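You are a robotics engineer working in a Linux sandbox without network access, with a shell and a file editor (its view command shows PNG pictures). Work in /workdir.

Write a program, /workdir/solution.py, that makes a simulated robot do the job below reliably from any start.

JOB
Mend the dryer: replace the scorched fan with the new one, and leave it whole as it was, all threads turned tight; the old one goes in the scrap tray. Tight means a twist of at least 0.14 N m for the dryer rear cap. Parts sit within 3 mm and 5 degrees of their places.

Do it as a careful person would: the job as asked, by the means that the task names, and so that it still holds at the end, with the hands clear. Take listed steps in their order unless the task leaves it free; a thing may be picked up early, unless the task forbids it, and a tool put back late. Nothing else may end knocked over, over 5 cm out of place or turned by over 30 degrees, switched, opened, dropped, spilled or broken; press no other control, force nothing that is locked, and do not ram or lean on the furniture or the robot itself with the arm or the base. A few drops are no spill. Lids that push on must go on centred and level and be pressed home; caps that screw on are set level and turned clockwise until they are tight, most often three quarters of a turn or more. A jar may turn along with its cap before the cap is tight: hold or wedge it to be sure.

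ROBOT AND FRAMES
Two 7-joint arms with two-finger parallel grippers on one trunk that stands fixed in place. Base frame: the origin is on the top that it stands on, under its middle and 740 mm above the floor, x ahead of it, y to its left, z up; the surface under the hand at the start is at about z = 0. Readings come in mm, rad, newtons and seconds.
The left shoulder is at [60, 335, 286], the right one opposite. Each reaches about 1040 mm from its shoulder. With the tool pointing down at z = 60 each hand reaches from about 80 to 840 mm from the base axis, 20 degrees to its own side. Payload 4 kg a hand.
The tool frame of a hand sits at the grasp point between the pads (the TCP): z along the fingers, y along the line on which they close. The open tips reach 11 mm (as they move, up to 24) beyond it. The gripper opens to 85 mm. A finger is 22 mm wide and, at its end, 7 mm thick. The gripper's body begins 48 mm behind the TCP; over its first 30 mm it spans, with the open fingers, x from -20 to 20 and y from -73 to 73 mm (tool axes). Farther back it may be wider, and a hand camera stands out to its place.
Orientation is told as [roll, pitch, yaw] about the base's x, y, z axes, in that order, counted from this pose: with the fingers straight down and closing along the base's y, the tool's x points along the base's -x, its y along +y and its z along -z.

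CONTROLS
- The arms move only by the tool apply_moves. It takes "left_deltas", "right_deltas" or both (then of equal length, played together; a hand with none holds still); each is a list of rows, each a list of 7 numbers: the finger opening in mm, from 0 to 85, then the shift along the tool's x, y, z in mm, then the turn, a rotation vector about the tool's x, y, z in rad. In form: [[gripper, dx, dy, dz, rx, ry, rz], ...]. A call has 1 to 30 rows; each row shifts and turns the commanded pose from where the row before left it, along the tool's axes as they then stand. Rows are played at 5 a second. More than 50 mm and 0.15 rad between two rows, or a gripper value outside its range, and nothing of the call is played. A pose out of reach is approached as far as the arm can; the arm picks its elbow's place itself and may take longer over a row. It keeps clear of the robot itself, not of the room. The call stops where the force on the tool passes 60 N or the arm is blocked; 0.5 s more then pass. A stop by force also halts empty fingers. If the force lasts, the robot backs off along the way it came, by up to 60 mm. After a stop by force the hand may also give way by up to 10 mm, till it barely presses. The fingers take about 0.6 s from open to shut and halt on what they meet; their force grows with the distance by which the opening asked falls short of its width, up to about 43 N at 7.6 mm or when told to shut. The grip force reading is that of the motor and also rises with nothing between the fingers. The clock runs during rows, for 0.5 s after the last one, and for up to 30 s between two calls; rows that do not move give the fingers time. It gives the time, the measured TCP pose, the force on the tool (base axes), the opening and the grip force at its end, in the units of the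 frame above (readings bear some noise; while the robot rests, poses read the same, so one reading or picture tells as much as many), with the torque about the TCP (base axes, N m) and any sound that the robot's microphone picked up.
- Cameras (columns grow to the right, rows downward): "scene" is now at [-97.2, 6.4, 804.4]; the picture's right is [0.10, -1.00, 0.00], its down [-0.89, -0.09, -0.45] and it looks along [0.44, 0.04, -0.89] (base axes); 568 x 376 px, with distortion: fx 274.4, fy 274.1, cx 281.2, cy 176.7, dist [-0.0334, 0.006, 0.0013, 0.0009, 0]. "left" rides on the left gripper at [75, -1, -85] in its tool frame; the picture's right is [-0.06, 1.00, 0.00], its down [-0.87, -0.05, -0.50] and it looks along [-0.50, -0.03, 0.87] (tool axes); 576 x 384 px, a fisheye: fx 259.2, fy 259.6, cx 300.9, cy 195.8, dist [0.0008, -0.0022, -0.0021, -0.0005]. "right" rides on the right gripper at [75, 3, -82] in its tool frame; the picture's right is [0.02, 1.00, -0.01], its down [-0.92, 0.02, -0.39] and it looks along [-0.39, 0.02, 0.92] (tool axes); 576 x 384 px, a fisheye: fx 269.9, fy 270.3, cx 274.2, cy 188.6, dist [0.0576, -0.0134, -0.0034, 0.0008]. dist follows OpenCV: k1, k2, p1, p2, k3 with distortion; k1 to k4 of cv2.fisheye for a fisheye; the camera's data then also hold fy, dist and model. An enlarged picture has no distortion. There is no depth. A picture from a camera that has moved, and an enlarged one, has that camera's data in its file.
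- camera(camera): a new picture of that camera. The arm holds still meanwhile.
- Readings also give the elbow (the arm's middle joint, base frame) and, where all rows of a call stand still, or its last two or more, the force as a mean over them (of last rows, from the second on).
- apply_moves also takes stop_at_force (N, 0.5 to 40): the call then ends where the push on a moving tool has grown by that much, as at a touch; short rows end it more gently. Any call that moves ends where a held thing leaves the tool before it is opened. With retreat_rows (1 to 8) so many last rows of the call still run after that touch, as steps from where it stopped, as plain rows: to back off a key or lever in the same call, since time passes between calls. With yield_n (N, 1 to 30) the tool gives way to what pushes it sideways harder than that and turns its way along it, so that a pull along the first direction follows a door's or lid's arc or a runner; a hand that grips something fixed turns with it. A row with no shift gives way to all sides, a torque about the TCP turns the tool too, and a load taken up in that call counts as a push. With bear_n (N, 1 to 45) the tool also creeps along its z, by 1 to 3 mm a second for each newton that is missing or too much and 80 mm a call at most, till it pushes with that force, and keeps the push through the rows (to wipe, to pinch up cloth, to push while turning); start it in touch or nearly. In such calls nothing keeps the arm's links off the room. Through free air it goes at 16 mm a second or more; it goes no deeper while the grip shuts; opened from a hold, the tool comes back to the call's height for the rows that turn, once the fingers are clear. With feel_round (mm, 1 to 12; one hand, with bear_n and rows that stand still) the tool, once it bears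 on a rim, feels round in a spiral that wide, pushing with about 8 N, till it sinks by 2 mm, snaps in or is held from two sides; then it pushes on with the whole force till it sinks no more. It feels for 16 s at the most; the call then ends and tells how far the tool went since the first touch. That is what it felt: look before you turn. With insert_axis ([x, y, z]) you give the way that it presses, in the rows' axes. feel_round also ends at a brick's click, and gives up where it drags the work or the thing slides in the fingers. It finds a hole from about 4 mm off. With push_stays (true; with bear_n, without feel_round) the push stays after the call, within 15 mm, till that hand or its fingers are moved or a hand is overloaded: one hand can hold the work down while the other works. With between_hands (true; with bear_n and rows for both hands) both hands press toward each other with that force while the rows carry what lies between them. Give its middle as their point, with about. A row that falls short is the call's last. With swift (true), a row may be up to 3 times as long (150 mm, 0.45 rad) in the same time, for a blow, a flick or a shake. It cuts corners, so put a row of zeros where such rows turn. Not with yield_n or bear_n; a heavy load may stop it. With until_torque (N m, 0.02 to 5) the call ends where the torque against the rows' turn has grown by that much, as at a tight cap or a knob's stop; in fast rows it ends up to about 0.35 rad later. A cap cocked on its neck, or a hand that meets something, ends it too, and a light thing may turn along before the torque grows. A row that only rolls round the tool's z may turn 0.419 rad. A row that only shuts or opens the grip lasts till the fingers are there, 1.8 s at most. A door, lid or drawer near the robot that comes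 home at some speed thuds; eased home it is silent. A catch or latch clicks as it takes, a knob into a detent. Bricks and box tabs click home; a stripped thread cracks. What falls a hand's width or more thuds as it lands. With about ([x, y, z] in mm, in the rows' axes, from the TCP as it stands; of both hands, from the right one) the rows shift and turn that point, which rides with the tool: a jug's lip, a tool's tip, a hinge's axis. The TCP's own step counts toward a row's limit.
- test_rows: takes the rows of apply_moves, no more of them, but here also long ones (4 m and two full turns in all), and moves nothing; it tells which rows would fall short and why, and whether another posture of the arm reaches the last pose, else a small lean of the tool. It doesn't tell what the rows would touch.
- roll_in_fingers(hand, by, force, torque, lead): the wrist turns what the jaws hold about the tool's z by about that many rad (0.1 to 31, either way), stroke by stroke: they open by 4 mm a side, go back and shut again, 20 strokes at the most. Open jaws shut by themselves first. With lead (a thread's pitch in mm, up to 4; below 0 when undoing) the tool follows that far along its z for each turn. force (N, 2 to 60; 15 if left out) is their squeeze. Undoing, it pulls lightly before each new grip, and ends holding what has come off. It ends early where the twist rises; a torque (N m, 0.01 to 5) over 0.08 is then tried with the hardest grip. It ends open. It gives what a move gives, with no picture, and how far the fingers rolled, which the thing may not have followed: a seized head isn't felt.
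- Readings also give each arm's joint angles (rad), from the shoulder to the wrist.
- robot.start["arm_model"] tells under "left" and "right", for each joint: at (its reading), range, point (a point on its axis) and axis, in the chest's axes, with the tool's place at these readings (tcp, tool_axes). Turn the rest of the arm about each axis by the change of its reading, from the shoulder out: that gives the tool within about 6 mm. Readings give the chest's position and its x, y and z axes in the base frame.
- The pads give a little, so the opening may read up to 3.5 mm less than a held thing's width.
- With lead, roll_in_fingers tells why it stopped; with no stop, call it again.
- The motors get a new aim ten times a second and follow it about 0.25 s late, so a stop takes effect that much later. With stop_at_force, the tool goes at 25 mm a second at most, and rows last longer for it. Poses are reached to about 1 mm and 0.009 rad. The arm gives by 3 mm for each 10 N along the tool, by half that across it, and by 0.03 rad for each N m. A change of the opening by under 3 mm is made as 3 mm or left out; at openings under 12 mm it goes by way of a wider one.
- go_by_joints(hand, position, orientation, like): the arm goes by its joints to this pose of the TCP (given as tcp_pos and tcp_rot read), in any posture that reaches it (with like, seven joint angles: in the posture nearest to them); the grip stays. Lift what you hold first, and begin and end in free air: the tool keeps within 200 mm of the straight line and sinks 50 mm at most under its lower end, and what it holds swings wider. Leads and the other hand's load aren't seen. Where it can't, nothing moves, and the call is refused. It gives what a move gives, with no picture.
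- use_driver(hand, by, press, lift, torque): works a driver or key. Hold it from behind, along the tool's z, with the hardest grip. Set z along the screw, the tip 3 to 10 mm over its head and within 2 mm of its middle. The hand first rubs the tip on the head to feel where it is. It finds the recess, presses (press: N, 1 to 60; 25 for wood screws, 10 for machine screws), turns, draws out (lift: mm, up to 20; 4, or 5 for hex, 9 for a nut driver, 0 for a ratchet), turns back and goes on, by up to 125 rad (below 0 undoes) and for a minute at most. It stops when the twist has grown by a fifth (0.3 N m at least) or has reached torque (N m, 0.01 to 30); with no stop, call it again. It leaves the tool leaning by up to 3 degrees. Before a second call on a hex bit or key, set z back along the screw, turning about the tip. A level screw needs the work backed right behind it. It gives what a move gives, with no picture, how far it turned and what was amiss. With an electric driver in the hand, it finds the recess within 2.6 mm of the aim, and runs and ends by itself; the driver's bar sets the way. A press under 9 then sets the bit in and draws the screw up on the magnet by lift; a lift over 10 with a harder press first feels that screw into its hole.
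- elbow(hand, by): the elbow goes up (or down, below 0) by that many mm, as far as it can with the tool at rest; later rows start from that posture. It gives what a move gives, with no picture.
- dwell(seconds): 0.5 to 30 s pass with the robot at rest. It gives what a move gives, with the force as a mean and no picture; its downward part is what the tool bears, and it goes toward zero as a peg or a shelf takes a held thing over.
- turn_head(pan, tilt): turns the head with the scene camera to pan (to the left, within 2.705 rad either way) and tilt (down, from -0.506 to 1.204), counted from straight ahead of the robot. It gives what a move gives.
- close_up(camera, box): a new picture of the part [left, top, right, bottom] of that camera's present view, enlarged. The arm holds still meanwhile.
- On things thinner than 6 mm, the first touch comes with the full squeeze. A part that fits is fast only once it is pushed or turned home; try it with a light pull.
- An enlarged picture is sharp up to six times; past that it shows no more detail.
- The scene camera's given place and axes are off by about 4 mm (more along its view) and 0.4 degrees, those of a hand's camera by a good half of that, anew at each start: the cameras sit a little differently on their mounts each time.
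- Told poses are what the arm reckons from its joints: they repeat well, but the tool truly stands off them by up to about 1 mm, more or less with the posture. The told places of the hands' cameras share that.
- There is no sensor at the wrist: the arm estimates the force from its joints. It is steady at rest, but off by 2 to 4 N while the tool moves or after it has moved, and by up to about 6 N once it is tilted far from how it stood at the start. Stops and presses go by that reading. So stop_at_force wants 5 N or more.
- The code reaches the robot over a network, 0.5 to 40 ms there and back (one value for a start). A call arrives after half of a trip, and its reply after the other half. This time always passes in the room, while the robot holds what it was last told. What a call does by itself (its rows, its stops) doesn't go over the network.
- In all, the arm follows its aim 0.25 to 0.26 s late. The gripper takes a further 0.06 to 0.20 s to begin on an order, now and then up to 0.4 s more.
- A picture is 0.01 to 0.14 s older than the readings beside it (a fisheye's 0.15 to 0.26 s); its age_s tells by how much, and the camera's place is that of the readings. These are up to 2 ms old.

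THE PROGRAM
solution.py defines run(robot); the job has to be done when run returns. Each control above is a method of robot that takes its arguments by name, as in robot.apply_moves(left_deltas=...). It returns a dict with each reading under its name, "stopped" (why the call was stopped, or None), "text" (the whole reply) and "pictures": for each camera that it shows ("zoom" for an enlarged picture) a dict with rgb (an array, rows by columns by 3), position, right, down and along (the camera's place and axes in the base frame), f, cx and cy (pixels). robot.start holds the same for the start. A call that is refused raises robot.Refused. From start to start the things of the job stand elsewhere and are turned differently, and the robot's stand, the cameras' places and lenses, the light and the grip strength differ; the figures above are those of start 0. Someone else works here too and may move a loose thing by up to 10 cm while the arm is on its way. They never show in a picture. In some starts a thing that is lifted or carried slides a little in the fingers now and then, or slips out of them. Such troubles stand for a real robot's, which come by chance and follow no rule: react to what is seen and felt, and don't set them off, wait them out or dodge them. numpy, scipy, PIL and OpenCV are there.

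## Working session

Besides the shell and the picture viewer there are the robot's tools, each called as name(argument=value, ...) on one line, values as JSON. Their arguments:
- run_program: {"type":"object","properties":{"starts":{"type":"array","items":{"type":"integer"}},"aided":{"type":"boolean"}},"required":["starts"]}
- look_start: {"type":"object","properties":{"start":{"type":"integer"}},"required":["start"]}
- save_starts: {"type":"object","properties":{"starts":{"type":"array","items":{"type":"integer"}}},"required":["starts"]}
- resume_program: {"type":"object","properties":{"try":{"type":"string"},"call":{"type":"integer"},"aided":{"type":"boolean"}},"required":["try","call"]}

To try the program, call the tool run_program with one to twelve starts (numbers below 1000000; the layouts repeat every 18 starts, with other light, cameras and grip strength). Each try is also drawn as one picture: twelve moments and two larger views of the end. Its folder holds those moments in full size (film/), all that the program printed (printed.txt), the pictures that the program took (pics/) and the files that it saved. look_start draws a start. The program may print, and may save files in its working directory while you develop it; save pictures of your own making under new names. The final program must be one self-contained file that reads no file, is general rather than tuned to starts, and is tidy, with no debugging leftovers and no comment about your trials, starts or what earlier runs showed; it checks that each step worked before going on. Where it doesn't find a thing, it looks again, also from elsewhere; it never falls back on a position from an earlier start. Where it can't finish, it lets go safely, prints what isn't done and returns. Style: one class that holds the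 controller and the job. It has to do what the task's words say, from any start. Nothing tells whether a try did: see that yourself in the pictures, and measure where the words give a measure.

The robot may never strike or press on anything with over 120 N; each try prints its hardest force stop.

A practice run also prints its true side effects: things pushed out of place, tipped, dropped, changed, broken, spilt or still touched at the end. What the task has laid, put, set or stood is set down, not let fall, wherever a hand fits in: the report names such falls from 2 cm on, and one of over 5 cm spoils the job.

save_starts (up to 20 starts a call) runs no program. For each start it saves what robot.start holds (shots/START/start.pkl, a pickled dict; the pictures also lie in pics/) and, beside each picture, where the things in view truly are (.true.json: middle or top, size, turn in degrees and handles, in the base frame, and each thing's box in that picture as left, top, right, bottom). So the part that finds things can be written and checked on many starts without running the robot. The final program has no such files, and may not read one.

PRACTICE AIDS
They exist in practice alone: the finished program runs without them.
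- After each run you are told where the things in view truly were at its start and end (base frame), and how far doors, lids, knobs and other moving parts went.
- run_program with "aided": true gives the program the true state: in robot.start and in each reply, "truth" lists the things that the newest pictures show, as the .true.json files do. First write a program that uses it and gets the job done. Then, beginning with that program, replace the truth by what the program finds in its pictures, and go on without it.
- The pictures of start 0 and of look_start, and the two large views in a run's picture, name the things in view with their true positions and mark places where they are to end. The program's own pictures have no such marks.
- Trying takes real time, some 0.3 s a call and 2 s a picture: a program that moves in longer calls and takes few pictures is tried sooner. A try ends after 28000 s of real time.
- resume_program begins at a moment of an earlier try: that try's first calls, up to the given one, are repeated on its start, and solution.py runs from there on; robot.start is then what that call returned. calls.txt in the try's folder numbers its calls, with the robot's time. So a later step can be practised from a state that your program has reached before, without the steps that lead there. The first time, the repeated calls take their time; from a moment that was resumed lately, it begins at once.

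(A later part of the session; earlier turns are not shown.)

View /workdir/v/grid0.png

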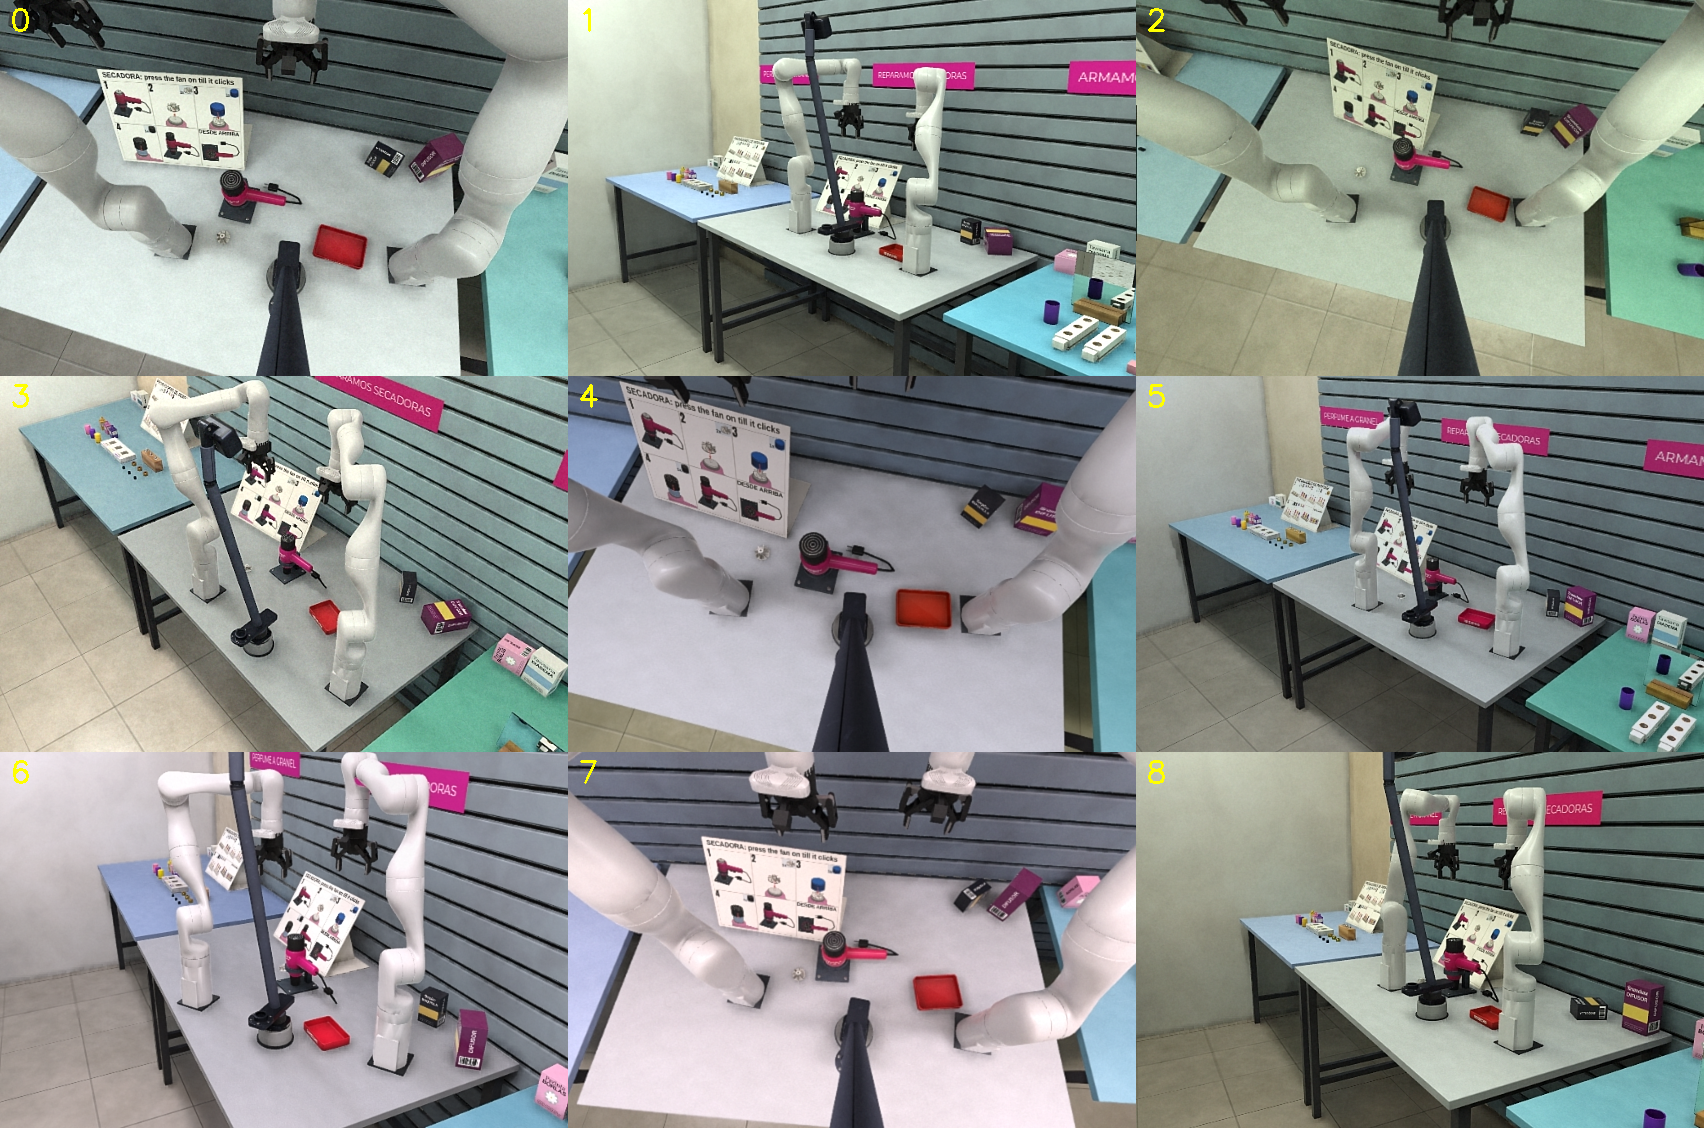

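View /workdir/v/grid1.png

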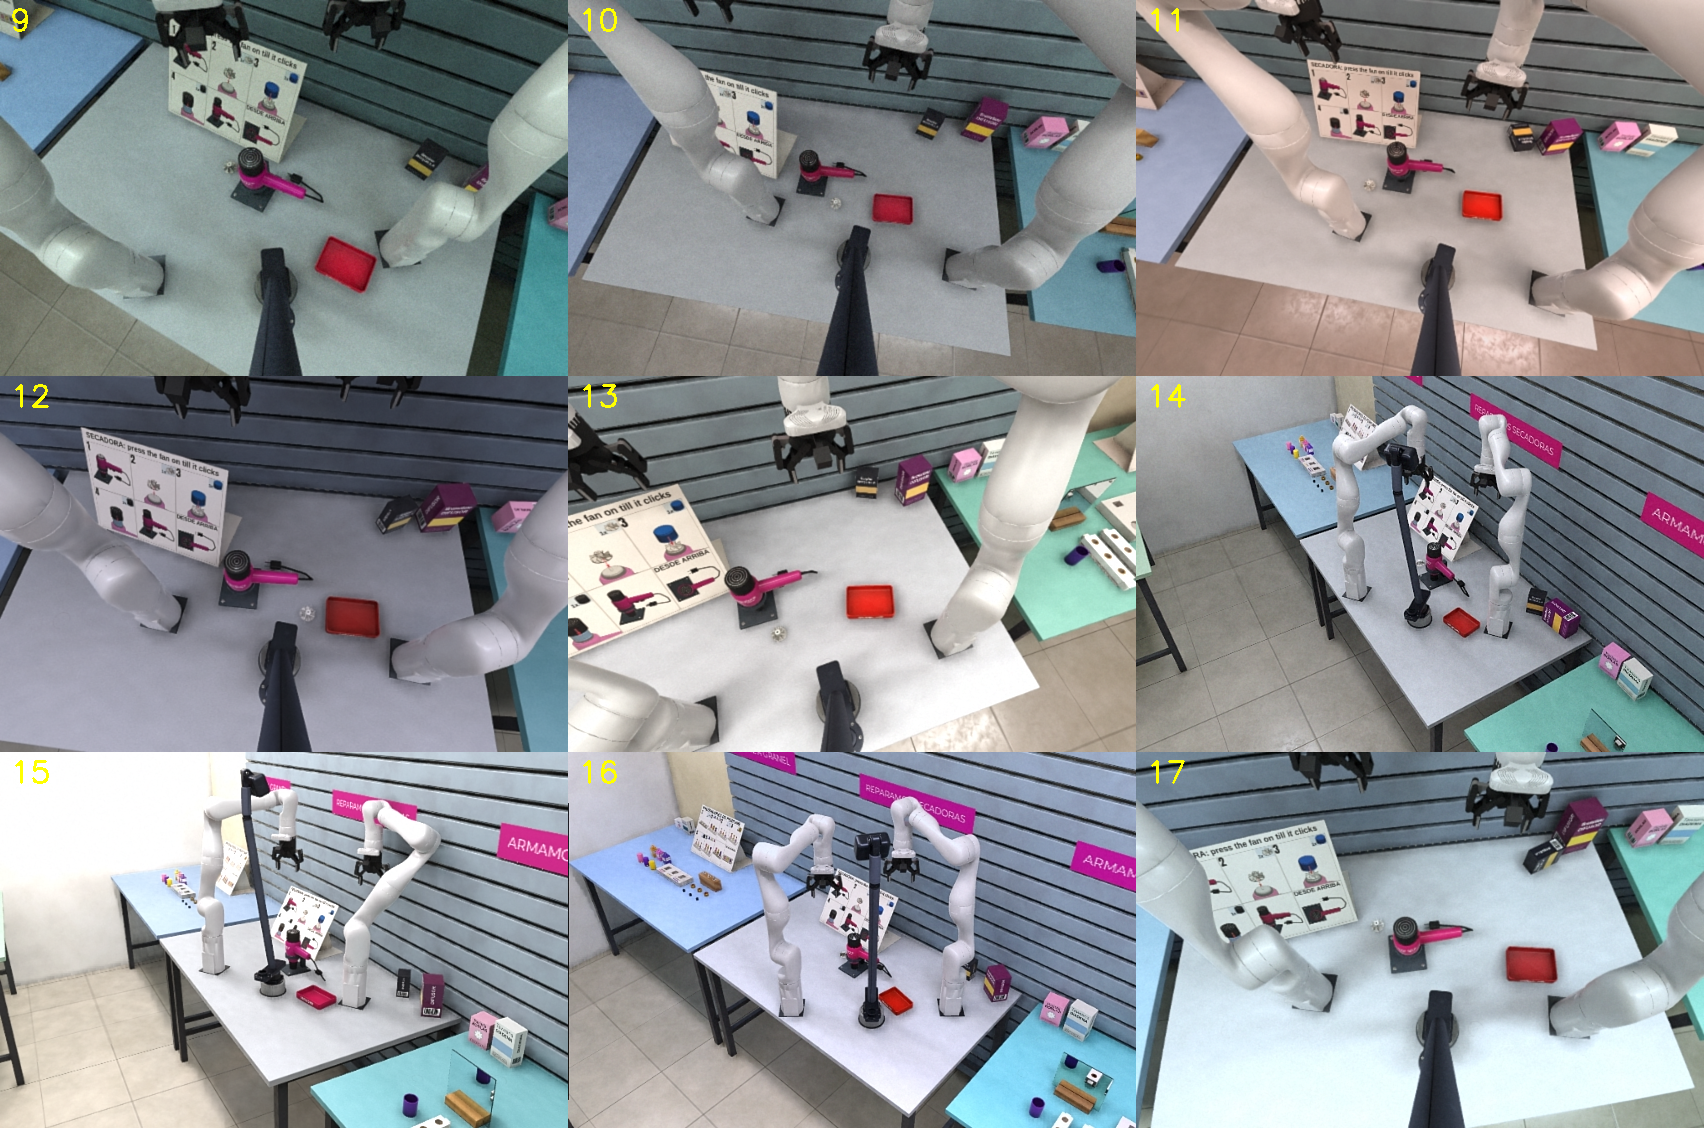

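```bash
cd /workdir && mkdir -p dev && cat > dev/base.py <<'EOF'
import numpy as np, cv2, pickle, json
from scipy.spatial.transform import Rotation as Rot
R0=np.diag([-1.,1,-1])
def rpy(r,p,y): return Rot.from_euler('xyz',[r,p,y]).as_matrix()@R0
class B:
    def __init__(s,robot):
        s.r=robot; s.s=robot.start; s.n=0
        s.grip={h:min(85,s.s[h+'_grip_width']) for h in('left','right')}
    def pose(s,h):
        return np.array(s.s[h+'_tcp_pos'],float), rpy(*s.s[h+'_tcp_rot'])
    def up(s,r,tag=''):
        s.s={**s.s,**r}; return r
    def show(s,h,tag=''):
        r=s.s
        print(tag,'t',r['time'],r[h+'_tcp_pos'],r[h+'_tcp_rot'],'F',r[h+'_wrist_force'],'T',r[h+'_torque'],'g',r[h+'_grip_width'],r[h+'_grasp_force'],'q',r[h+'_joint angles'],'STOP',r['stopped'])
    def rows(s,h,p,R=None,step=40,ang=0.14,g=None):
        p0,Ra=s.pose(h); R=Ra if R is None else R; p=np.array(p,float)
        rv=Rot.from_matrix(Ra.T@R).as_rotvec()
        n=int(max(1,np.ceil(np.linalg.norm(p-p0)/step),np.ceil(np.linalg.norm(rv)/ang)))
        if g is not None: s.grip[h]=g
        out=[]
        for i in range(n):
            Ri=Ra@Rot.from_rotvec(rv*i/n).as_matrix()
            out.append([float(s.grip[h])]+(Ri.T@(p-p0)/n).tolist()+(rv/n).tolist())
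        return out
    def go(s,h,p,R=None,step=40,ang=0.14,g=None,**k):
        rows=s.rows(h,p,R,step,ang,g)
        for i in range(0,len(rows),30):
            r=s.up(s.r.apply_moves(**{h+'_deltas':rows[i:i+30]},**k))
            if r['stopped']: break
        s.show(h,'go'); return r
    def play(s,h,rows,**k):
        s.grip[h]=rows[-1][0]
        r=s.up(s.r.apply_moves(**{h+'_deltas':rows},**k)); s.show(h,'play'); return r
    def setgrip(s,h,g,n=1):
        return s.play(h,[[g,0,0,0,0,0,0]]*n)
    def pic(s,c,name=None):
        r=s.r.camera(camera=c); s.keep(r,name or c); return r['pictures'][c]
    def zoom(s,c,box,name=None):
        r=s.r.close_up(camera=c,box=[int(b) for b in box]); s.keep(r,name or c+'z'); return r['pictures']['zoom']
    def keep(s,r,name):
        s.last=r
        pickle.dump({**{k:v for k,v in s.s.items() if k!='pictures'},**r},open(f'{s.n:02d}_{name}.pkl','wb')); s.n+=1
def project(c,P):
    P=np.atleast_2d(np.array(P,float))-c['position']
    x,y,z=P@c['right'],P@c['down'],P@c['along']
    d=c.get('dist'); fy=c.get('fy',c['f'])
    if c.get('model')=='fisheye':
        r=np.hypot(x,y)+1e-9; t=np.arctan2(r,z); td=t*(1+d[0]*t**2+d[1]*t**4+d[2]*t**6+d[3]*t**8)
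        a,b=x/r*td,y/r*td
    else:
        a,b=x/z,y/z
        if d is not None:
            r2=a*a+b*b; k=1+d[0]*r2+d[1]*r2**2+d[4]*r2**3
            a,b=a*k+2*d[2]*a*b+d[3]*(r2+2*a*a), b*k+d[2]*(r2+2*b*b)+2*d[3]*a*b
    return np.stack([a*c['f']+c['cx'],b*fy+c['cy']],-1)
def box(uv,w): return [uv[0]-w/2,uv[1]-w/3,uv[0]+w/2,uv[1]+w/3]
def thing(r,name):
    t=r['truth']
    if isinstance(t,dict): t=t.get('things',t)
    for a in t:
        if a['name']==name: return a
EOF
cat > dev/p1.py <<'EOF'
def run(robot):
    b=B(robot); print(robot.start['truth']); print([m for m in dir(robot) if not m.startswith('_')])
    sc=robot.start['pictures']['scene']
    cap=np.array(thing(robot.start,'dryer rear cap')['centre']); fan=np.array(thing(robot.start,'new fan')['centre'])
    z=b.zoom('scene',[90,62,258,174]); print({k:(v if k!='rgb' else v.shape) for k,v in z.items()}); print(b.last['text'], b.last.keys())
    b.zoom('scene',box(project(sc,cap)[0]+[15,10],120))
    b.zoom('scene',box(project(sc,fan)[0],60))
    r=b.go('right',[300,-200,360]); print(r['text'], r.keys(), r['pictures'].keys())
    b.go('left',[cap[0]+20,cap[1],400])
    p=b.pic('left')
    b.go('left',[cap[0],cap[1],260])
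    p=b.pic('left')
    z=b.zoom('left',box(project(p,cap)[0],240)); print({k:(v if k!='rgb' else v.shape) for k,v in z.items()})
    b.go('right',[cap[0],cap[1]-200,200],rpy(0.7,0,0)@Rot.from_rotvec([0,0,-np.pi/2]).as_matrix())
    p=b.pic('right')
    b.zoom('right',box(project(p,cap)[0],180))
    print(b.last['truth'])
EOF
cat dev/base.py dev/p1.py > solution.py
```

```text
(no output)
```

run_program(starts=[0], aided=true)

```text
start 0: the program ran to its end; ended at 11 s after 12 calls; force stops 0; side effects: none; picture: runs/002_start0/film.png
truly, at the start (base frame, mm): new fan middle [89.0, 195.0, 10.0], turned 41.0 degrees; dryer rear cap middle [190.0, 160.0, 169.0], turned -154.0 degrees; scrap tray top [96.0, -143.0, 4.0], turned -101.0 degrees; dryer repair leaflet middle [406.0, 378.0, 131.0], turned -89.0 degrees
truly, at the end (base frame, mm): new fan middle [89.0, 195.0, 10.0], turned 41.0 degrees; dryer rear cap middle [190.0, 160.0, 169.0], turned -154.0 degrees; scrap tray top [96.0, -143.0, 4.0], turned -101.0 degrees; scrap tray middle [96.0, -143.0, 13.0], turned -101.0 degrees; comb nozzle box middle [386.0, -278.0, 37.0], turned 151.0 degrees; dryer repair leaflet middle [406.0, 378.0, 131.0], turned -89.0 degrees; diffuser nozzle box middle [383.0, -425.0, 75.0], turned -63.0 degrees
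dth: 85.2
right_grasp_force: 0.0
right_joint angles: [0.597, -0.098, 0.094, 1.777, 0.01, 1.461, 2.635]
right_elbow: [29.9, -356.9, 705.0]
right joints allow a turn about the tool's z of: [5.76, -0.349]
chest position: [0.2, 0.0, 285.8]
chest axes: [[1.0, 0.0, 0.0], [0.0, 1.0, 0.0], [0.0, 0.0, 1.0]]
head pan, tilt: [0.099, 1.108] dict_keys(['stopped', 'text', 'time', 'left_tcp_pos', 'left_tcp_rot', 'left_wrist_force', 'left_torque', 'left_grip_width', 'left_grasp_force', 'left_joint angles', 'left_elbow', 'right_tcp_pos', 'right_tcp_rot', 'right_wrist_force', 'right_torque', 'right_grip_width', 'right_grasp_force', 'right_joint angles', 'right_elbow', "right joints allow a turn about the tool's z of", 'chest position', 'chest axes', 'head pan, tilt', 'truth', 'pictures']) dict_keys([])
go t 5.8 [210.1, 160.2, 400.4] [0.002, 0.0, 0.0] F [-0.2, 0.7, 1.3] T [-0.22, 0.03, 0.03] g 85.2 0.0 q [-0.918, -0.604, -0.812, 1.721, -0.44, 1.838, -3.061] STOP None
go t 7.2 [189.8, 159.8, 259.3] [0.0, 0.002, 0.0] F [0.7, -1.3, 2.2] T [0.17, 0.2, -0.01] g 85.2 0.1 q [-0.967, -0.777, -0.909, 2.152, -0.586, 1.539, -2.896] STOP None
{'position': array([115.1, 158.6, 344.9]), 'right': array([ 0.0563,  0.9985, -0.0048]), 'down': array([ 0.8657, -0.0464,  0.4983]), 'along': array([ 0.4974, -0.0322, -0.867 ]), 'f': 536.2, 'cx': 265.0, 'cy': 368.4, 'age_s': 0.175, 'rgb': (576, 576, 3)}
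go t 10.9 [209.4, -67.3, 227.1] [0.107, -0.591, 1.242] F [-0.2, -1.7, 0.7] T [0.19, -0.14, 0.12] g 85.2 0.0 q [2.014, -0.471, 0.96, 2.532, 0.417, 0.351, 3.067] STOP None
[{'name': 'new fan', 'centre': [89.0, 195.0, 10.0], 'size': [40.0, 40.0, 19.0], 'yaw': 41.0, 'tilt': 0, 'foot_top_z': [0.0, 19.0]}, {'name': 'dryer rear cap', 'centre': [190.0, 160.0, 169.0], 'size': [57.0, 57.0, 42.0], 'yaw': -154.0, 'tilt': 0, 'foot_top_z': [148.0, 190.0]}, {'name': 'scrap tray', 'top': [96.0, -143.0, 4.0], 'size': [134.0, 87.0], 'yaw': -101.0}, {'name': 'scrap tray', 'centre': [96.0, -143.0, 13.0], 'size': [140.0, 92.0, 27.0], 'yaw': -101.0, 'tilt': 0, 'foot_top_z': [0.0, 27.0]}, {'name': 'comb nozzle box', 'centre': [386.0, -278.0, 37.0], 'size': [74.0, 53.0, 95.0], 'yaw': 151.0, 'tilt': 90, 'foot_top_z': [0.0, 74.0]}, {'name': 'dryer repair leaflet', 'centre': [406.0, 378.0, 131.0], 'size': [415.0, 190.0, 262.0], 'yaw': -89.0, 'tilt': 0, 'foot_top_z': [0.0, 262.0]}, {'name': 'diffuser nozzle box', 'centre': [383.0, -425.0, 75.0], 'size': [86.0, 69.0, 150.0], 'yaw': -63.0, 'tilt': 0, 'foot_top_z': [0.0, 149.0]}]
```

```bash
cd /workdir && ls -R runs | head -60; cat runs/002_start0/printed.txt | cut -c1-900; cat runs/002_start0/calls.txt | cut -c1-200
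```

```text
runs:
002_start0

runs/002_start0:
00_scenez.pkl
01_scenez.pkl
02_scenez.pkl
03_left.pkl
04_left.pkl
05_leftz.pkl
06_right.pkl
07_rightz.pkl
calls.txt
film
film.png
pics
printed.txt
solution.py

runs/002_start0/film:
00_0s.png
01_0s.png
02_6s.png
03_6s.png
04_6s.png
05_6s.png
06_11s.png
07_11s.png
08_11s.png
09_11s.png
10_11s.png
11_11s.png

runs/002_start0/pics:
000_left.json
000_left.png
000_right.json
000_right.png
000_scene.json
000_scene.png
001_zoom.json
001_zoom.png
002_zoom.json
002_zoom.png
003_zoom.json
003_zoom.png
007_left.json
007_left.png
009_left.json
009_left.png
010_zoom.json
010_zoom.png
013_right.json
013_right.png
014_zoom.json
014_zoom.png
[{'name': 'new fan', 'centre': [89.0, 195.0, 10.0], 'size': [40.0, 40.0, 19.0], 'yaw': 41.0, 'tilt': 0, 'foot_top_z': [0.0, 19.0]}, {'name': 'dryer rear cap', 'centre': [190.0, 160.0, 169.0], 'size': [57.0, 57.0, 42.0], 'yaw': -154.0, 'tilt': 0, 'foot_top_z': [148.0, 190.0]}, {'name': 'scrap tray', 'top': [96.0, -143.0, 4.0], 'size': [134.0, 87.0], 'yaw': -101.0}, {'name': 'dryer repair leaflet', 'centre': [406.0, 378.0, 131.0], 'size': [415.0, 190.0, 262.0], 'yaw': -89.0, 'tilt': 0, 'foot_top_z': [0.0, 262.0]}]
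['Refused', 'start']
{'position': array([-97.2,   6.3, 804.4]), 'right': array([ 0.0995, -0.995 ,  0.    ]), 'down': array([-0.8902, -0.089 , -0.4469]), 'along': array([ 0.4446,  0.0445, -0.8946]), 'f': 898.3, 'cx': 642.5, 'cy': 385.4, 'age_s': 0.022, 'rgb': (377, 568, 3)}
3.27 times; it has an f, cx and cy of its own dict_keys(['stopped', 'text', '3.27 times; it has an f, cx and cy of its own', 'truth', 'pictures'])
go t 2.8 [300.4, -199.9, 361.2] [0.0, -0.002, 0.0] F [-1.2, -1.5, -0.5] T [0.03, -0.14, 0.09] g 85.2 0.0 q [0.597, -0.098, 0.094, 1.777, 0.01, 1.461, 2.635] STOP None
time: 2.8
left_tcp_pos: [378.0, 500.2, 411.3]
left_tcp_rot: [0.0, 0.0, 0.0]
left_wrist_force: [-0.3, -0.1, -0.1]
left_torque: [0.03, -0.02, 0.02]
left_grip_width: 85.2
left_grasp_force: 0.1
left_joint angles: [-0.091, 0.11, 0.469, 1.417, -0.049, 1.627, -2.585]
left_elbow: [108.0, 339.9, 704.0]
right_tcp_pos: [300.4, -199.9, 361.2]
right_tcp_rot: [0.0, -0.002, 0.0]
right_wrist_force: [-1.2, -1.5, -0.5]
right_torque: [0.03, -0.14, 0.09]
right_grip_width: 85.2
right_grasp_force: 0.0
right_joint angles: [0.597, -0.098, 0.094, 1.777, 0.01, 1.461, 2.635]
right_elbow: [29.9, -356.9, 705.0]
right joints allow a turn about the tool's z of: [5.76, -0.349]
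chest position: [0.2, 0.0, 285.8]
chest axes: [[1.0, 0.0, 0.0], [0.0, 1.0, 0.0], [0.0, 0.0, 1.0]]
head pan, tilt: [0.099, 1.108] dict_keys(['stopped', 'text', 'time', 'left_tcp_pos', 'left_tcp_rot', 'left_wrist_force', 'left_torque', 'left_grip_width', 'left_grasp_force', 'left_joint angles', 'left_elbow', 'right_tcp_pos', 'right_tcp_rot', 'right_wrist_force', 'right_torque', 'right_grip_width', 'right_grasp_force', 'right_joint angles', 'right_elbow', "right joints allow a turn about the tool's z of", 'chest position', 'chest axes', 'head pan, tilt', 'truth', 'pictures']) dict_keys([])
go t 5.8 [210.1, 160.2, 400.4] [0.002, 0.0, 0.0] F [-0.2, 0.7, 1.3] T [-0.22, 0.03, 0.03] g 85.2 0.0 q [-0.918, -0.604, -0.812, 1.721, -0.44, 1.838, -3.061] STOP None
go t 7.2 [189.8, 159.8, 259.3] [0.0, 0.002, 0.0] F [0.7, -1.3, 2.2] T [0.17, 0.2, -0.01] g 85.2 0.1 q [-0.967, -0.777, -0.909, 2.152, -0.586, 1.539, -2.896] STOP None
{'position': array([115.1, 158.6, 344.9]), 'right': array([ 0.0563,  0.9985, -0.0048]), 'down': array([ 0.8657, -0.0464,  0.4983]), 'along': array([ 0.4974, -0.0322, -0.867 ]), 'f': 536.2, 'cx': 265.0, 'cy': 368.4, 'age_s': 0.175, 'rgb': (576, 576, 3)}
go t 10.9 [209.4, -67.3, 227.1] [0.107, -0.591, 1.242] F [-0.2, -1.7, 0.7] T [0.19, -0.14, 0.12] g 85.2 0.0 q [2.014, -0.471, 0.96, 2.532, 0.417, 0.351, 3.067] STOP None
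[{'name': 'new fan', 'centre': [89.0, 195.0, 10.0], 'size': [40.0, 40.0, 19.0], 'yaw': 41.0, 'tilt': 0, 'foot_top_z': [0.0, 19.0]}, {'name': 'dryer rear cap', 'centre': [190.0, 160.0, 169.0], 'size': [57.0, 57.0, 42.0], 'yaw': -154.0, 'tilt': 0, 'foot_top_z': [148.0, 190.0]}, {'name': 'scrap tray', 'top': [96.0, -143.0, 4.0], 'size': [134.0, 87.0], 'yaw': -101.0}, {'name': 'scrap tray', 'centre': [96.0, -143.0, 13.0], 'size': [140.0, 92.0, 27.0], 'yaw': -101.0, 'tilt': 0, 'foot_top_z': [0.0, 27.0]}, {'name': 'comb nozzle box', 'centre': [386.0, -278.0, 37.0], 'size': [74.0, 53.0, 95.0], 'yaw': 151.0, 'tilt': 90, 'foot_top_z': [0.0, 74.0]}, {'name': 'dryer repair leaflet', 'centre': [406.0, 378.0, 131.0], 'size': [415.0, 190.0, 262.0], 'yaw': -89.0, 'tilt': 0, 'foot_top_z': [0.0, 262.0]}, {'name': 'diffuser nozzle box', 'centre': [383.0, -425.0, 75.0], 'size': [86.0, 69.0, 150.0], 'yaw': 
1 0.0 s close_up
2 0.1 s close_up
3 0.1 s close_up
4 2.8 s apply_moves
5 5.8 s apply_moves
6 5.9 s camera
7 7.2 s apply_moves
8 7.2 s camera
9 7.3 s close_up
10 10.9 s apply_moves
11 10.9 s camera
12 10.9 s close_up
```

View /workdir/runs/002_start0/film.png

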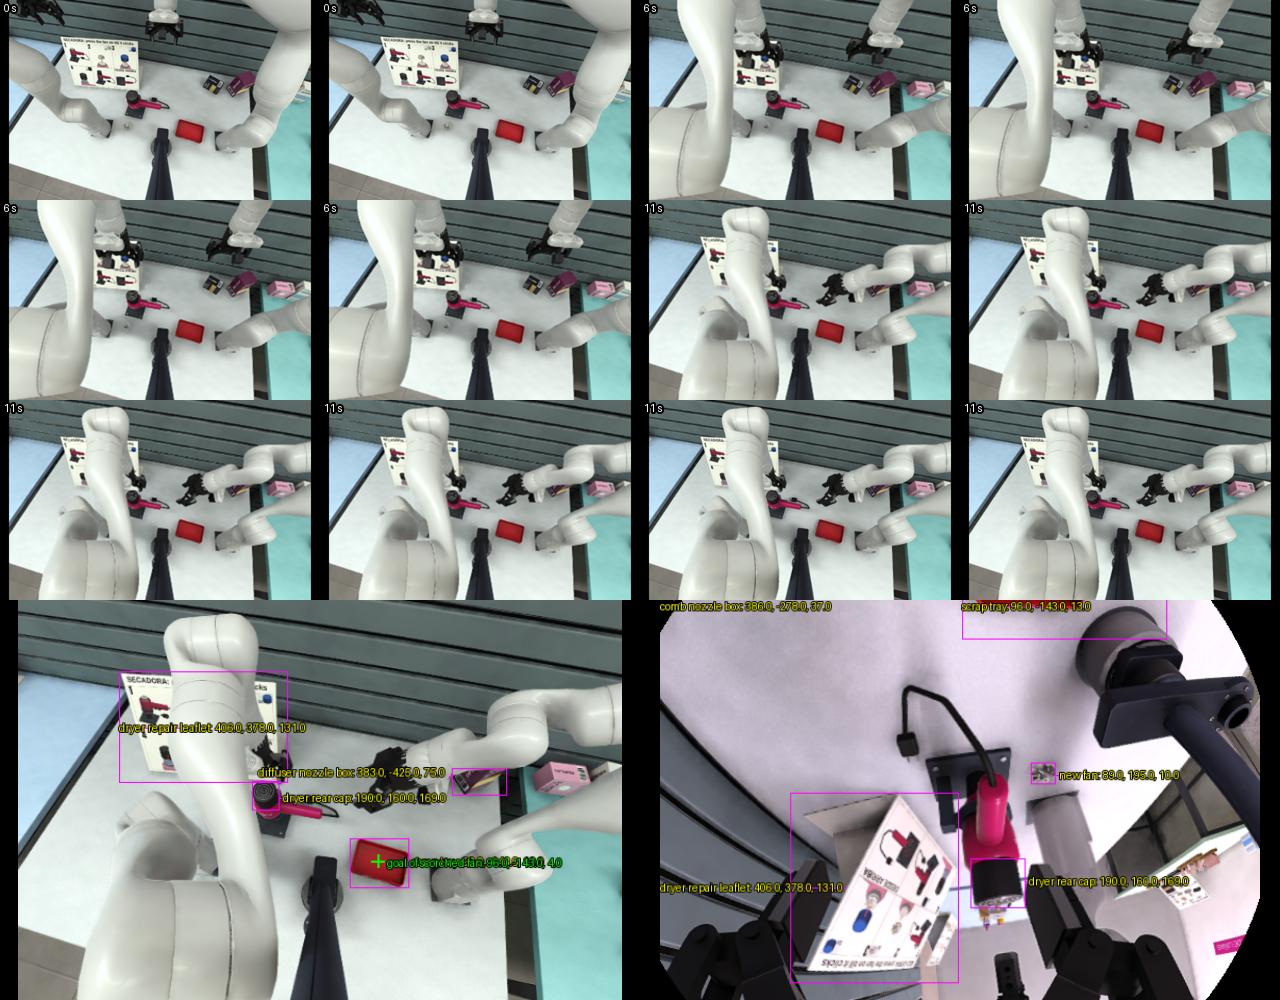

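```bash
cd /workdir && cat > dev/sheet.py <<'EOF'
import sys, cv2, numpy as np, os
def sheet(items,out,cols=3,W=576,H=None):
    ims=[]
    for it in items:
        if isinstance(it,str): im=cv2.imread(it); t=os.path.basename(it)
        else: im,t=it
        s=W/im.shape[1]
        if H: s=min(s,H/im.shape[0])
        im=cv2.resize(im,None,fx=s,fy=s,interpolation=cv2.INTER_AREA if s<1 else cv2.INTER_CUBIC)[:,:W].copy()
        cv2.putText(im,t,(4,14),0,0.5,(0,0,0),3); cv2.putText(im,t,(4,14),0,0.5,(0,255,255),1); ims.append(im)
    rows=[]
    for i in range(0,len(ims),cols):
        r=ims[i:i+cols]; h=max(a.shape[0] for a in r)
        row=np.zeros((h,W*cols,3),np.uint8)
        for j,a in enumerate(r): row[:a.shape[0],j*W:j*W+a.shape[1]]=a
        rows.append(row)
    cv2.imwrite(out,np.vstack(rows))
if __name__=='__main__':
    sheet(sys.argv[4:],sys.argv[1],int(sys.argv[2]),int(sys.argv[3]))
EOF
python3 dev/sheet.py v/a.png 3 576 $(ls runs/002_start0/pics/*.png | tail -n +4)
```

```text
(no output)
```

View /workdir/v/a.png

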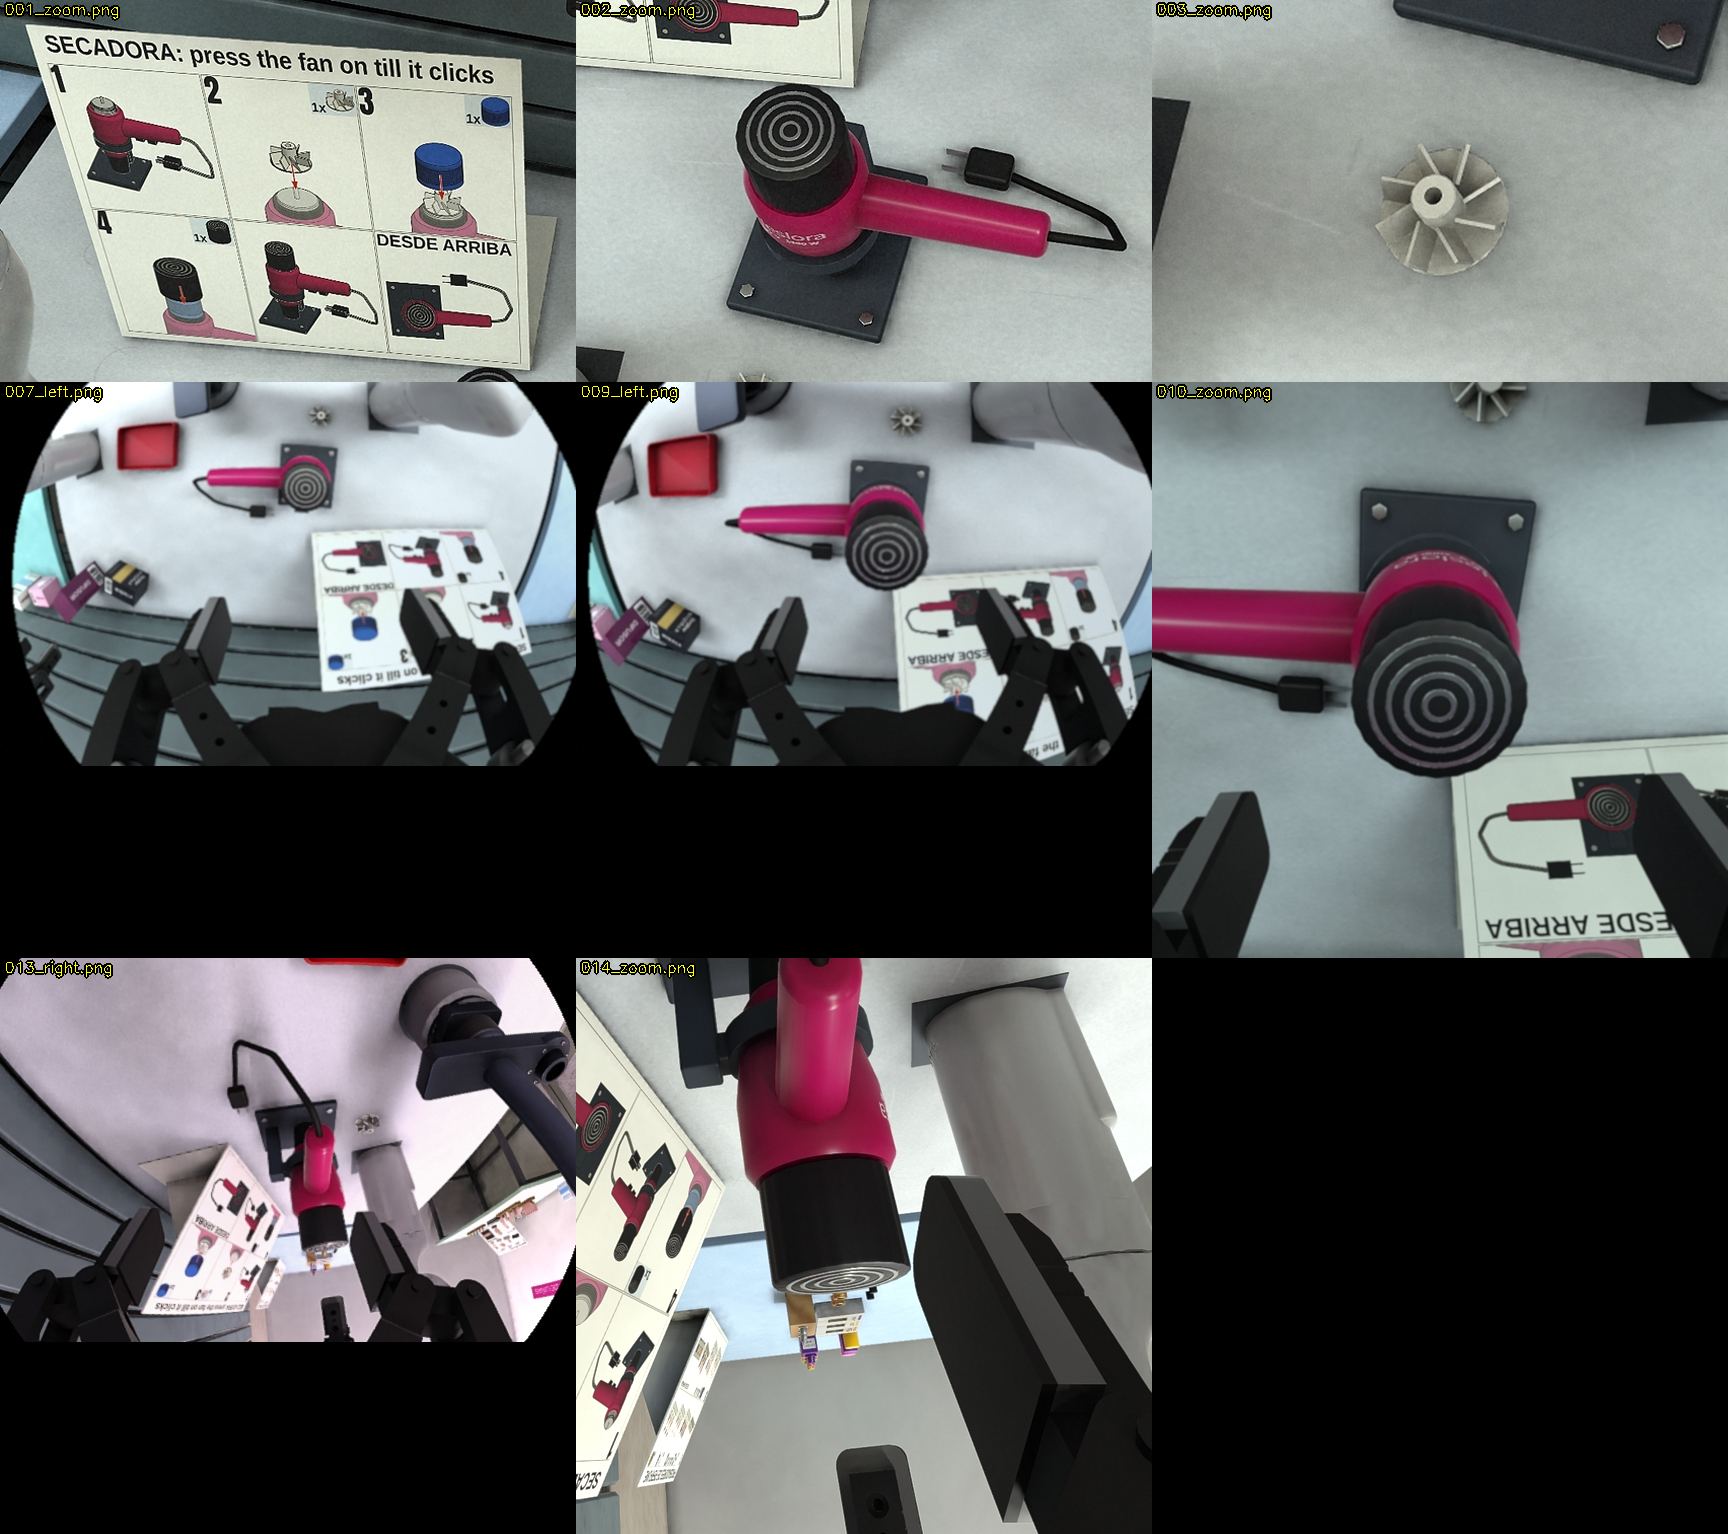

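```bash
cd /workdir && cat > dev/p2.py <<'EOF'
def run(robot):
    b=B(robot)
    sc=robot.start['pictures']['scene']
    cap=np.array(thing(robot.start,'dryer rear cap')['centre']); fan=np.array(thing(robot.start,'new fan')['centre'])
    b.zoom('scene',[150,80,250,135]); b.zoom('scene',[100,80,200,165])
    R=rpy(0,0,0)
    b.go('right',[cap[0],cap[1],330],R); p=b.pic('right')
    b.go('right',[cap[0],cap[1],230],R); p=b.pic('right'); b.zoom('right',box(project(p,cap+[0,0,21])[0],200))
    b.go('right',[cap[0],cap[1],178],R,step=15)
    b.go('right',[cap[0],cap[1],178],R,step=15)
    p=b.pic('right')
    b.setgrip('right',64)
    r=b.setgrip('right',50); print(r['text'])
    p=b.pic('right'); print(b.last['truth'])
    for i in range(8):
        r=b.play('right',[[50,0,0,0,0,0,-0.1]]*3); print([k for k in r if k not in robot.start]); print(thing(r,'dryer rear cap'))
    r=b.up(robot.roll_in_fingers(hand='right',by=-12,force=25,lead=-3)); print(r['text']); print(r['truth'])
    p=b.pic('right'); print(b.last['truth'])
    b.zoom('scene',box(project(sc,cap)[0],90))
EOF
cat dev/base.py dev/p2.py > solution.py
```

```text
(no output)
```

run_program(starts=[0], aided=true)

```text
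start 0: the program ran to its end; ended at 33 s after 24 calls; force stops 0; side effects: the hand isn't clear of mend fan old; picture: runs/003_start0/film.png
truly, at the start (base frame, mm): new fan middle [89.0, 195.0, 10.0], turned 41.0 degrees; dryer rear cap middle [190.0, 160.0, 169.0], turned -154.0 degrees; scrap tray top [96.0, -143.0, 4.0], turned -101.0 degrees; dryer repair leaflet middle [406.0, 378.0, 131.0], turned -89.0 degrees
truly, at the end (base frame, mm): new fan middle [89.0, 195.0, 10.0], turned 41.0 degrees; dryer rear cap middle [190.0, 160.0, 170.0], turned -17.0 degrees; scrap tray top [96.0, -143.0, 4.0], turned -101.0 degrees; dryer repair leaflet middle [406.0, 378.0, 131.0], turned -89.0 degrees; scrap tray middle [96.0, -143.0, 13.0], turned -101.0 degrees
 57.2 33.7 q [0.771, 1.459, -2.039, 1.463, 1.504, 2.049, 3.061] STOP None
['right hand out of reach, approached as far as the arm can', "right joints allow a turn about the tool's z of"]
{'name': 'dryer rear cap', 'centre': [190.0, 160.0, 170.0], 'size': [57.0, 57.0, 42.0], 'yaw': -28.0, 'tilt': 0, 'foot_top_z': [149.0, 190.0]}
time: 33.1
left_tcp_pos: [377.9, 500.3, 411.2]
left_tcp_rot: [0.0, 0.0, 0.0]
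left_wrist_force: [-0.2, -0.1, 0.1]
left_mean force: [-0.19, -0.12, 0.16]
left_torque: [0.02, 0.0, 0.0]
left_grip_width: 85.2
left_grasp_force: 0.1
left_joint angles: [-0.091, 0.11, 0.469, 1.419, -0.049, 1.627, -2.585]
left_elbow: [108.0, 339.9, 704.0]
right_tcp_pos: [213.5, 125.2, 168.4]
right_tcp_rot: [0.007, 0.009, -0.958]
right_wrist_force: [-0.4, -1.5, 0.9]
right_mean force: [-0.33, -1.5, 0.88]
right_torque: [0.03, -0.06, 0.16]
right_grip_width: 0.0
right_grasp_force: 34.6
right_joint angles: [0.557, 1.121, -1.571, 1.587, 1.127, 1.555, 0.04]
right_elbow: [385.0, -140.9, 475.1]
chest position: [0.2, 0.0, 285.8]
chest axes: [[1.0, 0.0, 0.0], [0.0, 1.0, 0.0], [0.0, 0.0, 1.0]]
head pan, tilt: [0.099, 1.108]
fingers rolled: 0.0
strokes: 0
stopped: the grip shut on nothing
[{'name': 'new fan', 'centre': [89.0, 195.0, 10.0], 'size': [40.0, 40.0, 19.0], 'yaw': 41.0, 'tilt': 0, 'foot_top_z': [0.0, 19.0]}, {'name': 'dryer rear cap', 'centre': [190.0, 160.0, 170.0], 'size': [57.0, 57.0, 42.0], 'yaw': -17.0, 'tilt': 0, 'foot_top_z': [149.0, 191.0]}, {'name': 'scrap tray', 'top': [96.0, -143.0, 4.0], 'size': [134.0, 87.0], 'yaw': -101.0}, {'name': 'dryer repair leaflet', 'centre': [406.0, 378.0, 131.0], 'size': [415.0, 190.0, 262.0], 'yaw': -89.0, 'tilt': 0, 'foot_top_z': [0.0, 262.0]}, {'name': 'scrap tray', 'centre': [96.0, -143.0, 13.0], 'size': [140.0, 92.0, 27.0], 'yaw': -101.0, 'tilt': 0, 'foot_top_z': [0.0, 27.0]}]
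[{'name': 'new fan', 'centre': [89.0, 195.0, 10.0], 'size': [40.0, 40.0, 19.0], 'yaw': 41.0, 'tilt': 0, 'foot_top_z': [0.0, 19.0]}, {'name': 'dryer rear cap', 'centre': [190.0, 160.0, 170.0], 'size': [57.0, 57.0, 42.0], 'yaw': -17.0, 'tilt': 0, 'foot_top_z': [149.0, 191.0]}, {'name': 'scrap tray', 'top': [96.0, -143.0, 4.0], 'size': [134.0, 87.0], 'yaw': -101.0}, {'name': 'dryer repair leaflet', 'centre': [406.0, 378.0, 131.0], 'size': [415.0, 190.0, 262.0], 'yaw': -89.0, 'tilt': 0, 'foot_top_z': [0.0, 262.0]}, {'name': 'scrap tray', 'centre': [96.0, -143.0, 13.0], 'size': [140.0, 92.0, 27.0], 'yaw': -101.0, 'tilt': 0, 'foot_top_z': [0.0, 27.0]}]
```

```bash
cd /workdir && grep -E "^(go|play|\{|\[')" runs/003_start0/printed.txt | cut -c1-260; cat runs/003_start0/calls.txt | tail -8; python3 dev/sheet.py v/a.png 3 576 $(ls runs/003_start0/pics/*.png | tail -n +4)
```

```text
go t 1.8 [189.6, 160.2, 329.5] [-0.002, -0.003, -0.002] F [-1.5, -2.4, -0.6] T [0.15, -0.22, 0.01] g 85.2 0.0 q [1.276, 0.48, -0.065, 1.157, 0.033, 1.506, 1.805] STOP None
go t 3.0 [190.5, 160.5, 230.5] [0.002, -0.002, 0.0] F [-0.4, -2.2, 1.9] T [0.13, -0.12, 0.21] g 85.2 0.1 q [1.255, 0.532, -0.089, 1.395, 0.049, 1.216, 1.792] STOP None
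go t 4.4 [189.4, 159.9, 177.7] [0.0, 0.007, 0.0] F [-0.9, -1.7, 0.9] T [0.09, -0.18, 0.07] g 85.2 0.0 q [1.262, 0.585, -0.07, 1.485, 0.035, 1.073, 1.803] STOP None
go t 5.1 [190.5, 160.2, 177.4] [0.002, -0.002, 0.0] F [-0.8, -1.9, 0.7] T [0.09, -0.19, 0.08] g 85.2 0.1 q [1.267, 0.583, -0.066, 1.491, 0.044, 1.068, 1.798] STOP None
play t 6.3 [190.5, 160.2, 177.4] [0.002, -0.002, 0.0] F [-0.8, -2.0, 0.9] T [0.09, -0.18, 0.08] g 64.0 0.0 q [1.267, 0.581, -0.066, 1.491, 0.044, 1.068, 1.798] STOP None
play t 7.5 [190.5, 160.4, 177.6] [0.002, -0.002, 0.0] F [-1.2, -4.1, 2.9] T [0.39, -0.15, 0.04] g 57.2 33.5 q [1.267, 0.583, -0.066, 1.489, 0.044, 1.068, 1.798] STOP None
play t 8.6 [190.5, 160.4, 177.7] [0.004, -0.002, 0.3] F [-0.2, -1.6, 1.7] T [0.14, 0.0, 0.04] g 57.2 33.5 q [1.213, 0.588, -0.154, 1.487, 0.098, 1.072, 2.054] STOP None
{'name': 'dryer rear cap', 'centre': [190.0, 160.0, 169.0], 'size': [57.0, 57.0, 42.0], 'yaw': -137.0, 'tilt': 0, 'foot_top_z': [148.0, 190.0]}
play t 9.8 [190.5, 160.5, 177.8] [0.002, -0.002, 0.597] F [-0.9, -2.1, 1.5] T [0.19, -0.17, 0.02] g 57.2 33.3 q [1.161, 0.597, -0.241, 1.484, 0.152, 1.077, 2.307] STOP None
{'name': 'dryer rear cap', 'centre': [190.0, 160.0, 169.0], 'size': [57.0, 57.0, 42.0], 'yaw': -120.0, 'tilt': 0, 'foot_top_z': [148.0, 190.0]}
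play t 10.9 [190.5, 160.6, 177.9] [0.003, -0.002, 0.902] F [-1.2, -0.8, 0.4] T [-0.03, -0.19, 0.14] g 57.2 34.0 q [1.126, 0.604, -0.298, 1.48, 0.187, 1.082, 2.583] STOP None
{'name': 'dryer rear cap', 'centre': [190.0, 160.0, 169.0], 'size': [57.0, 57.0, 42.0], 'yaw': -102.0, 'tilt': 0, 'foot_top_z': [148.0, 190.0]}
play t 12.0 [190.2, 160.5, 178.1] [0.002, -0.002, 1.204] F [-0.5, -2.6, 0.8] T [0.16, -0.16, 0.06] g 57.2 33.1 q [1.075, 0.618, -0.384, 1.477, 0.244, 1.093, 2.838] STOP None
{'name': 'dryer rear cap', 'centre': [190.0, 160.0, 169.0], 'size': [57.0, 57.0, 42.0], 'yaw': -85.0, 'tilt': 0, 'foot_top_z': [148.0, 190.0]}
play t 13.2 [190.2, 160.6, 178.2] [0.002, -0.002, 1.501] F [-0.1, -0.3, 1.2] T [-0.1, 0.02, 0.02] g 57.2 33.8 q [0.967, 0.658, -0.579, 1.471, 0.379, 1.124, 3.028] STOP None
{'name': 'dryer rear cap', 'centre': [190.0, 160.0, 169.0], 'size': [57.0, 57.0, 42.0], 'yaw': -68.0, 'tilt': 0, 'foot_top_z': [148.0, 190.0]}
play t 14.3 [190.2, 160.6, 178.3] [0.0, -0.002, 1.803] F [0.5, 1.5, 0.7] T [-0.04, -0.2, 0.11] g 57.2 33.3 q [0.757, 0.827, -1.052, 1.463, 0.731, 1.276, 3.061] STOP None
{'name': 'dryer rear cap', 'centre': [190.0, 160.0, 169.0], 'size': [57.0, 57.0, 42.0], 'yaw': -50.0, 'tilt': 0, 'foot_top_z': [148.0, 190.0]}
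play t 15.6 [190.2, 160.4, 178.3] [-0.004, 0.002, 2.098] F [0.8, 0.7, 0.0] T [-0.11, -0.14, 0.03] g 57.2 33.6 q [0.686, 1.206, -1.665, 1.459, 1.218, 1.7, 3.054] STOP None
{'name': 'dryer rear cap', 'centre': [190.0, 160.0, 169.0], 'size': [57.0, 57.0, 42.0], 'yaw': -33.0, 'tilt': 0, 'foot_top_z': [149.0, 190.0]}
play t 16.8 [190.2, 160.2, 178.1] [-0.004, 0.004, 2.197] F [1.9, 0.5, -0.6] T [-0.02, -0.08, 0.12] g 57.2 33.7 q [0.771, 1.459, -2.039, 1.463, 1.504, 2.049, 3.061] STOP None
['right hand out of reach, approached as far as the arm can', "right joints allow a turn about the tool's z of"]
{'name': 'dryer rear cap', 'centre': [190.0, 160.0, 170.0], 'size': [57.0, 57.0, 42.0], 'yaw': -28.0, 'tilt': 0, 'foot_top_z': [149.0, 190.0]}
17 12.0 s apply_moves
18 13.2 s apply_moves
19 14.3 s apply_moves
20 15.6 s apply_moves
21 16.8 s apply_moves
22 33.1 s roll_in_fingers
23 33.1 s camera
24 33.2 s close_up
```

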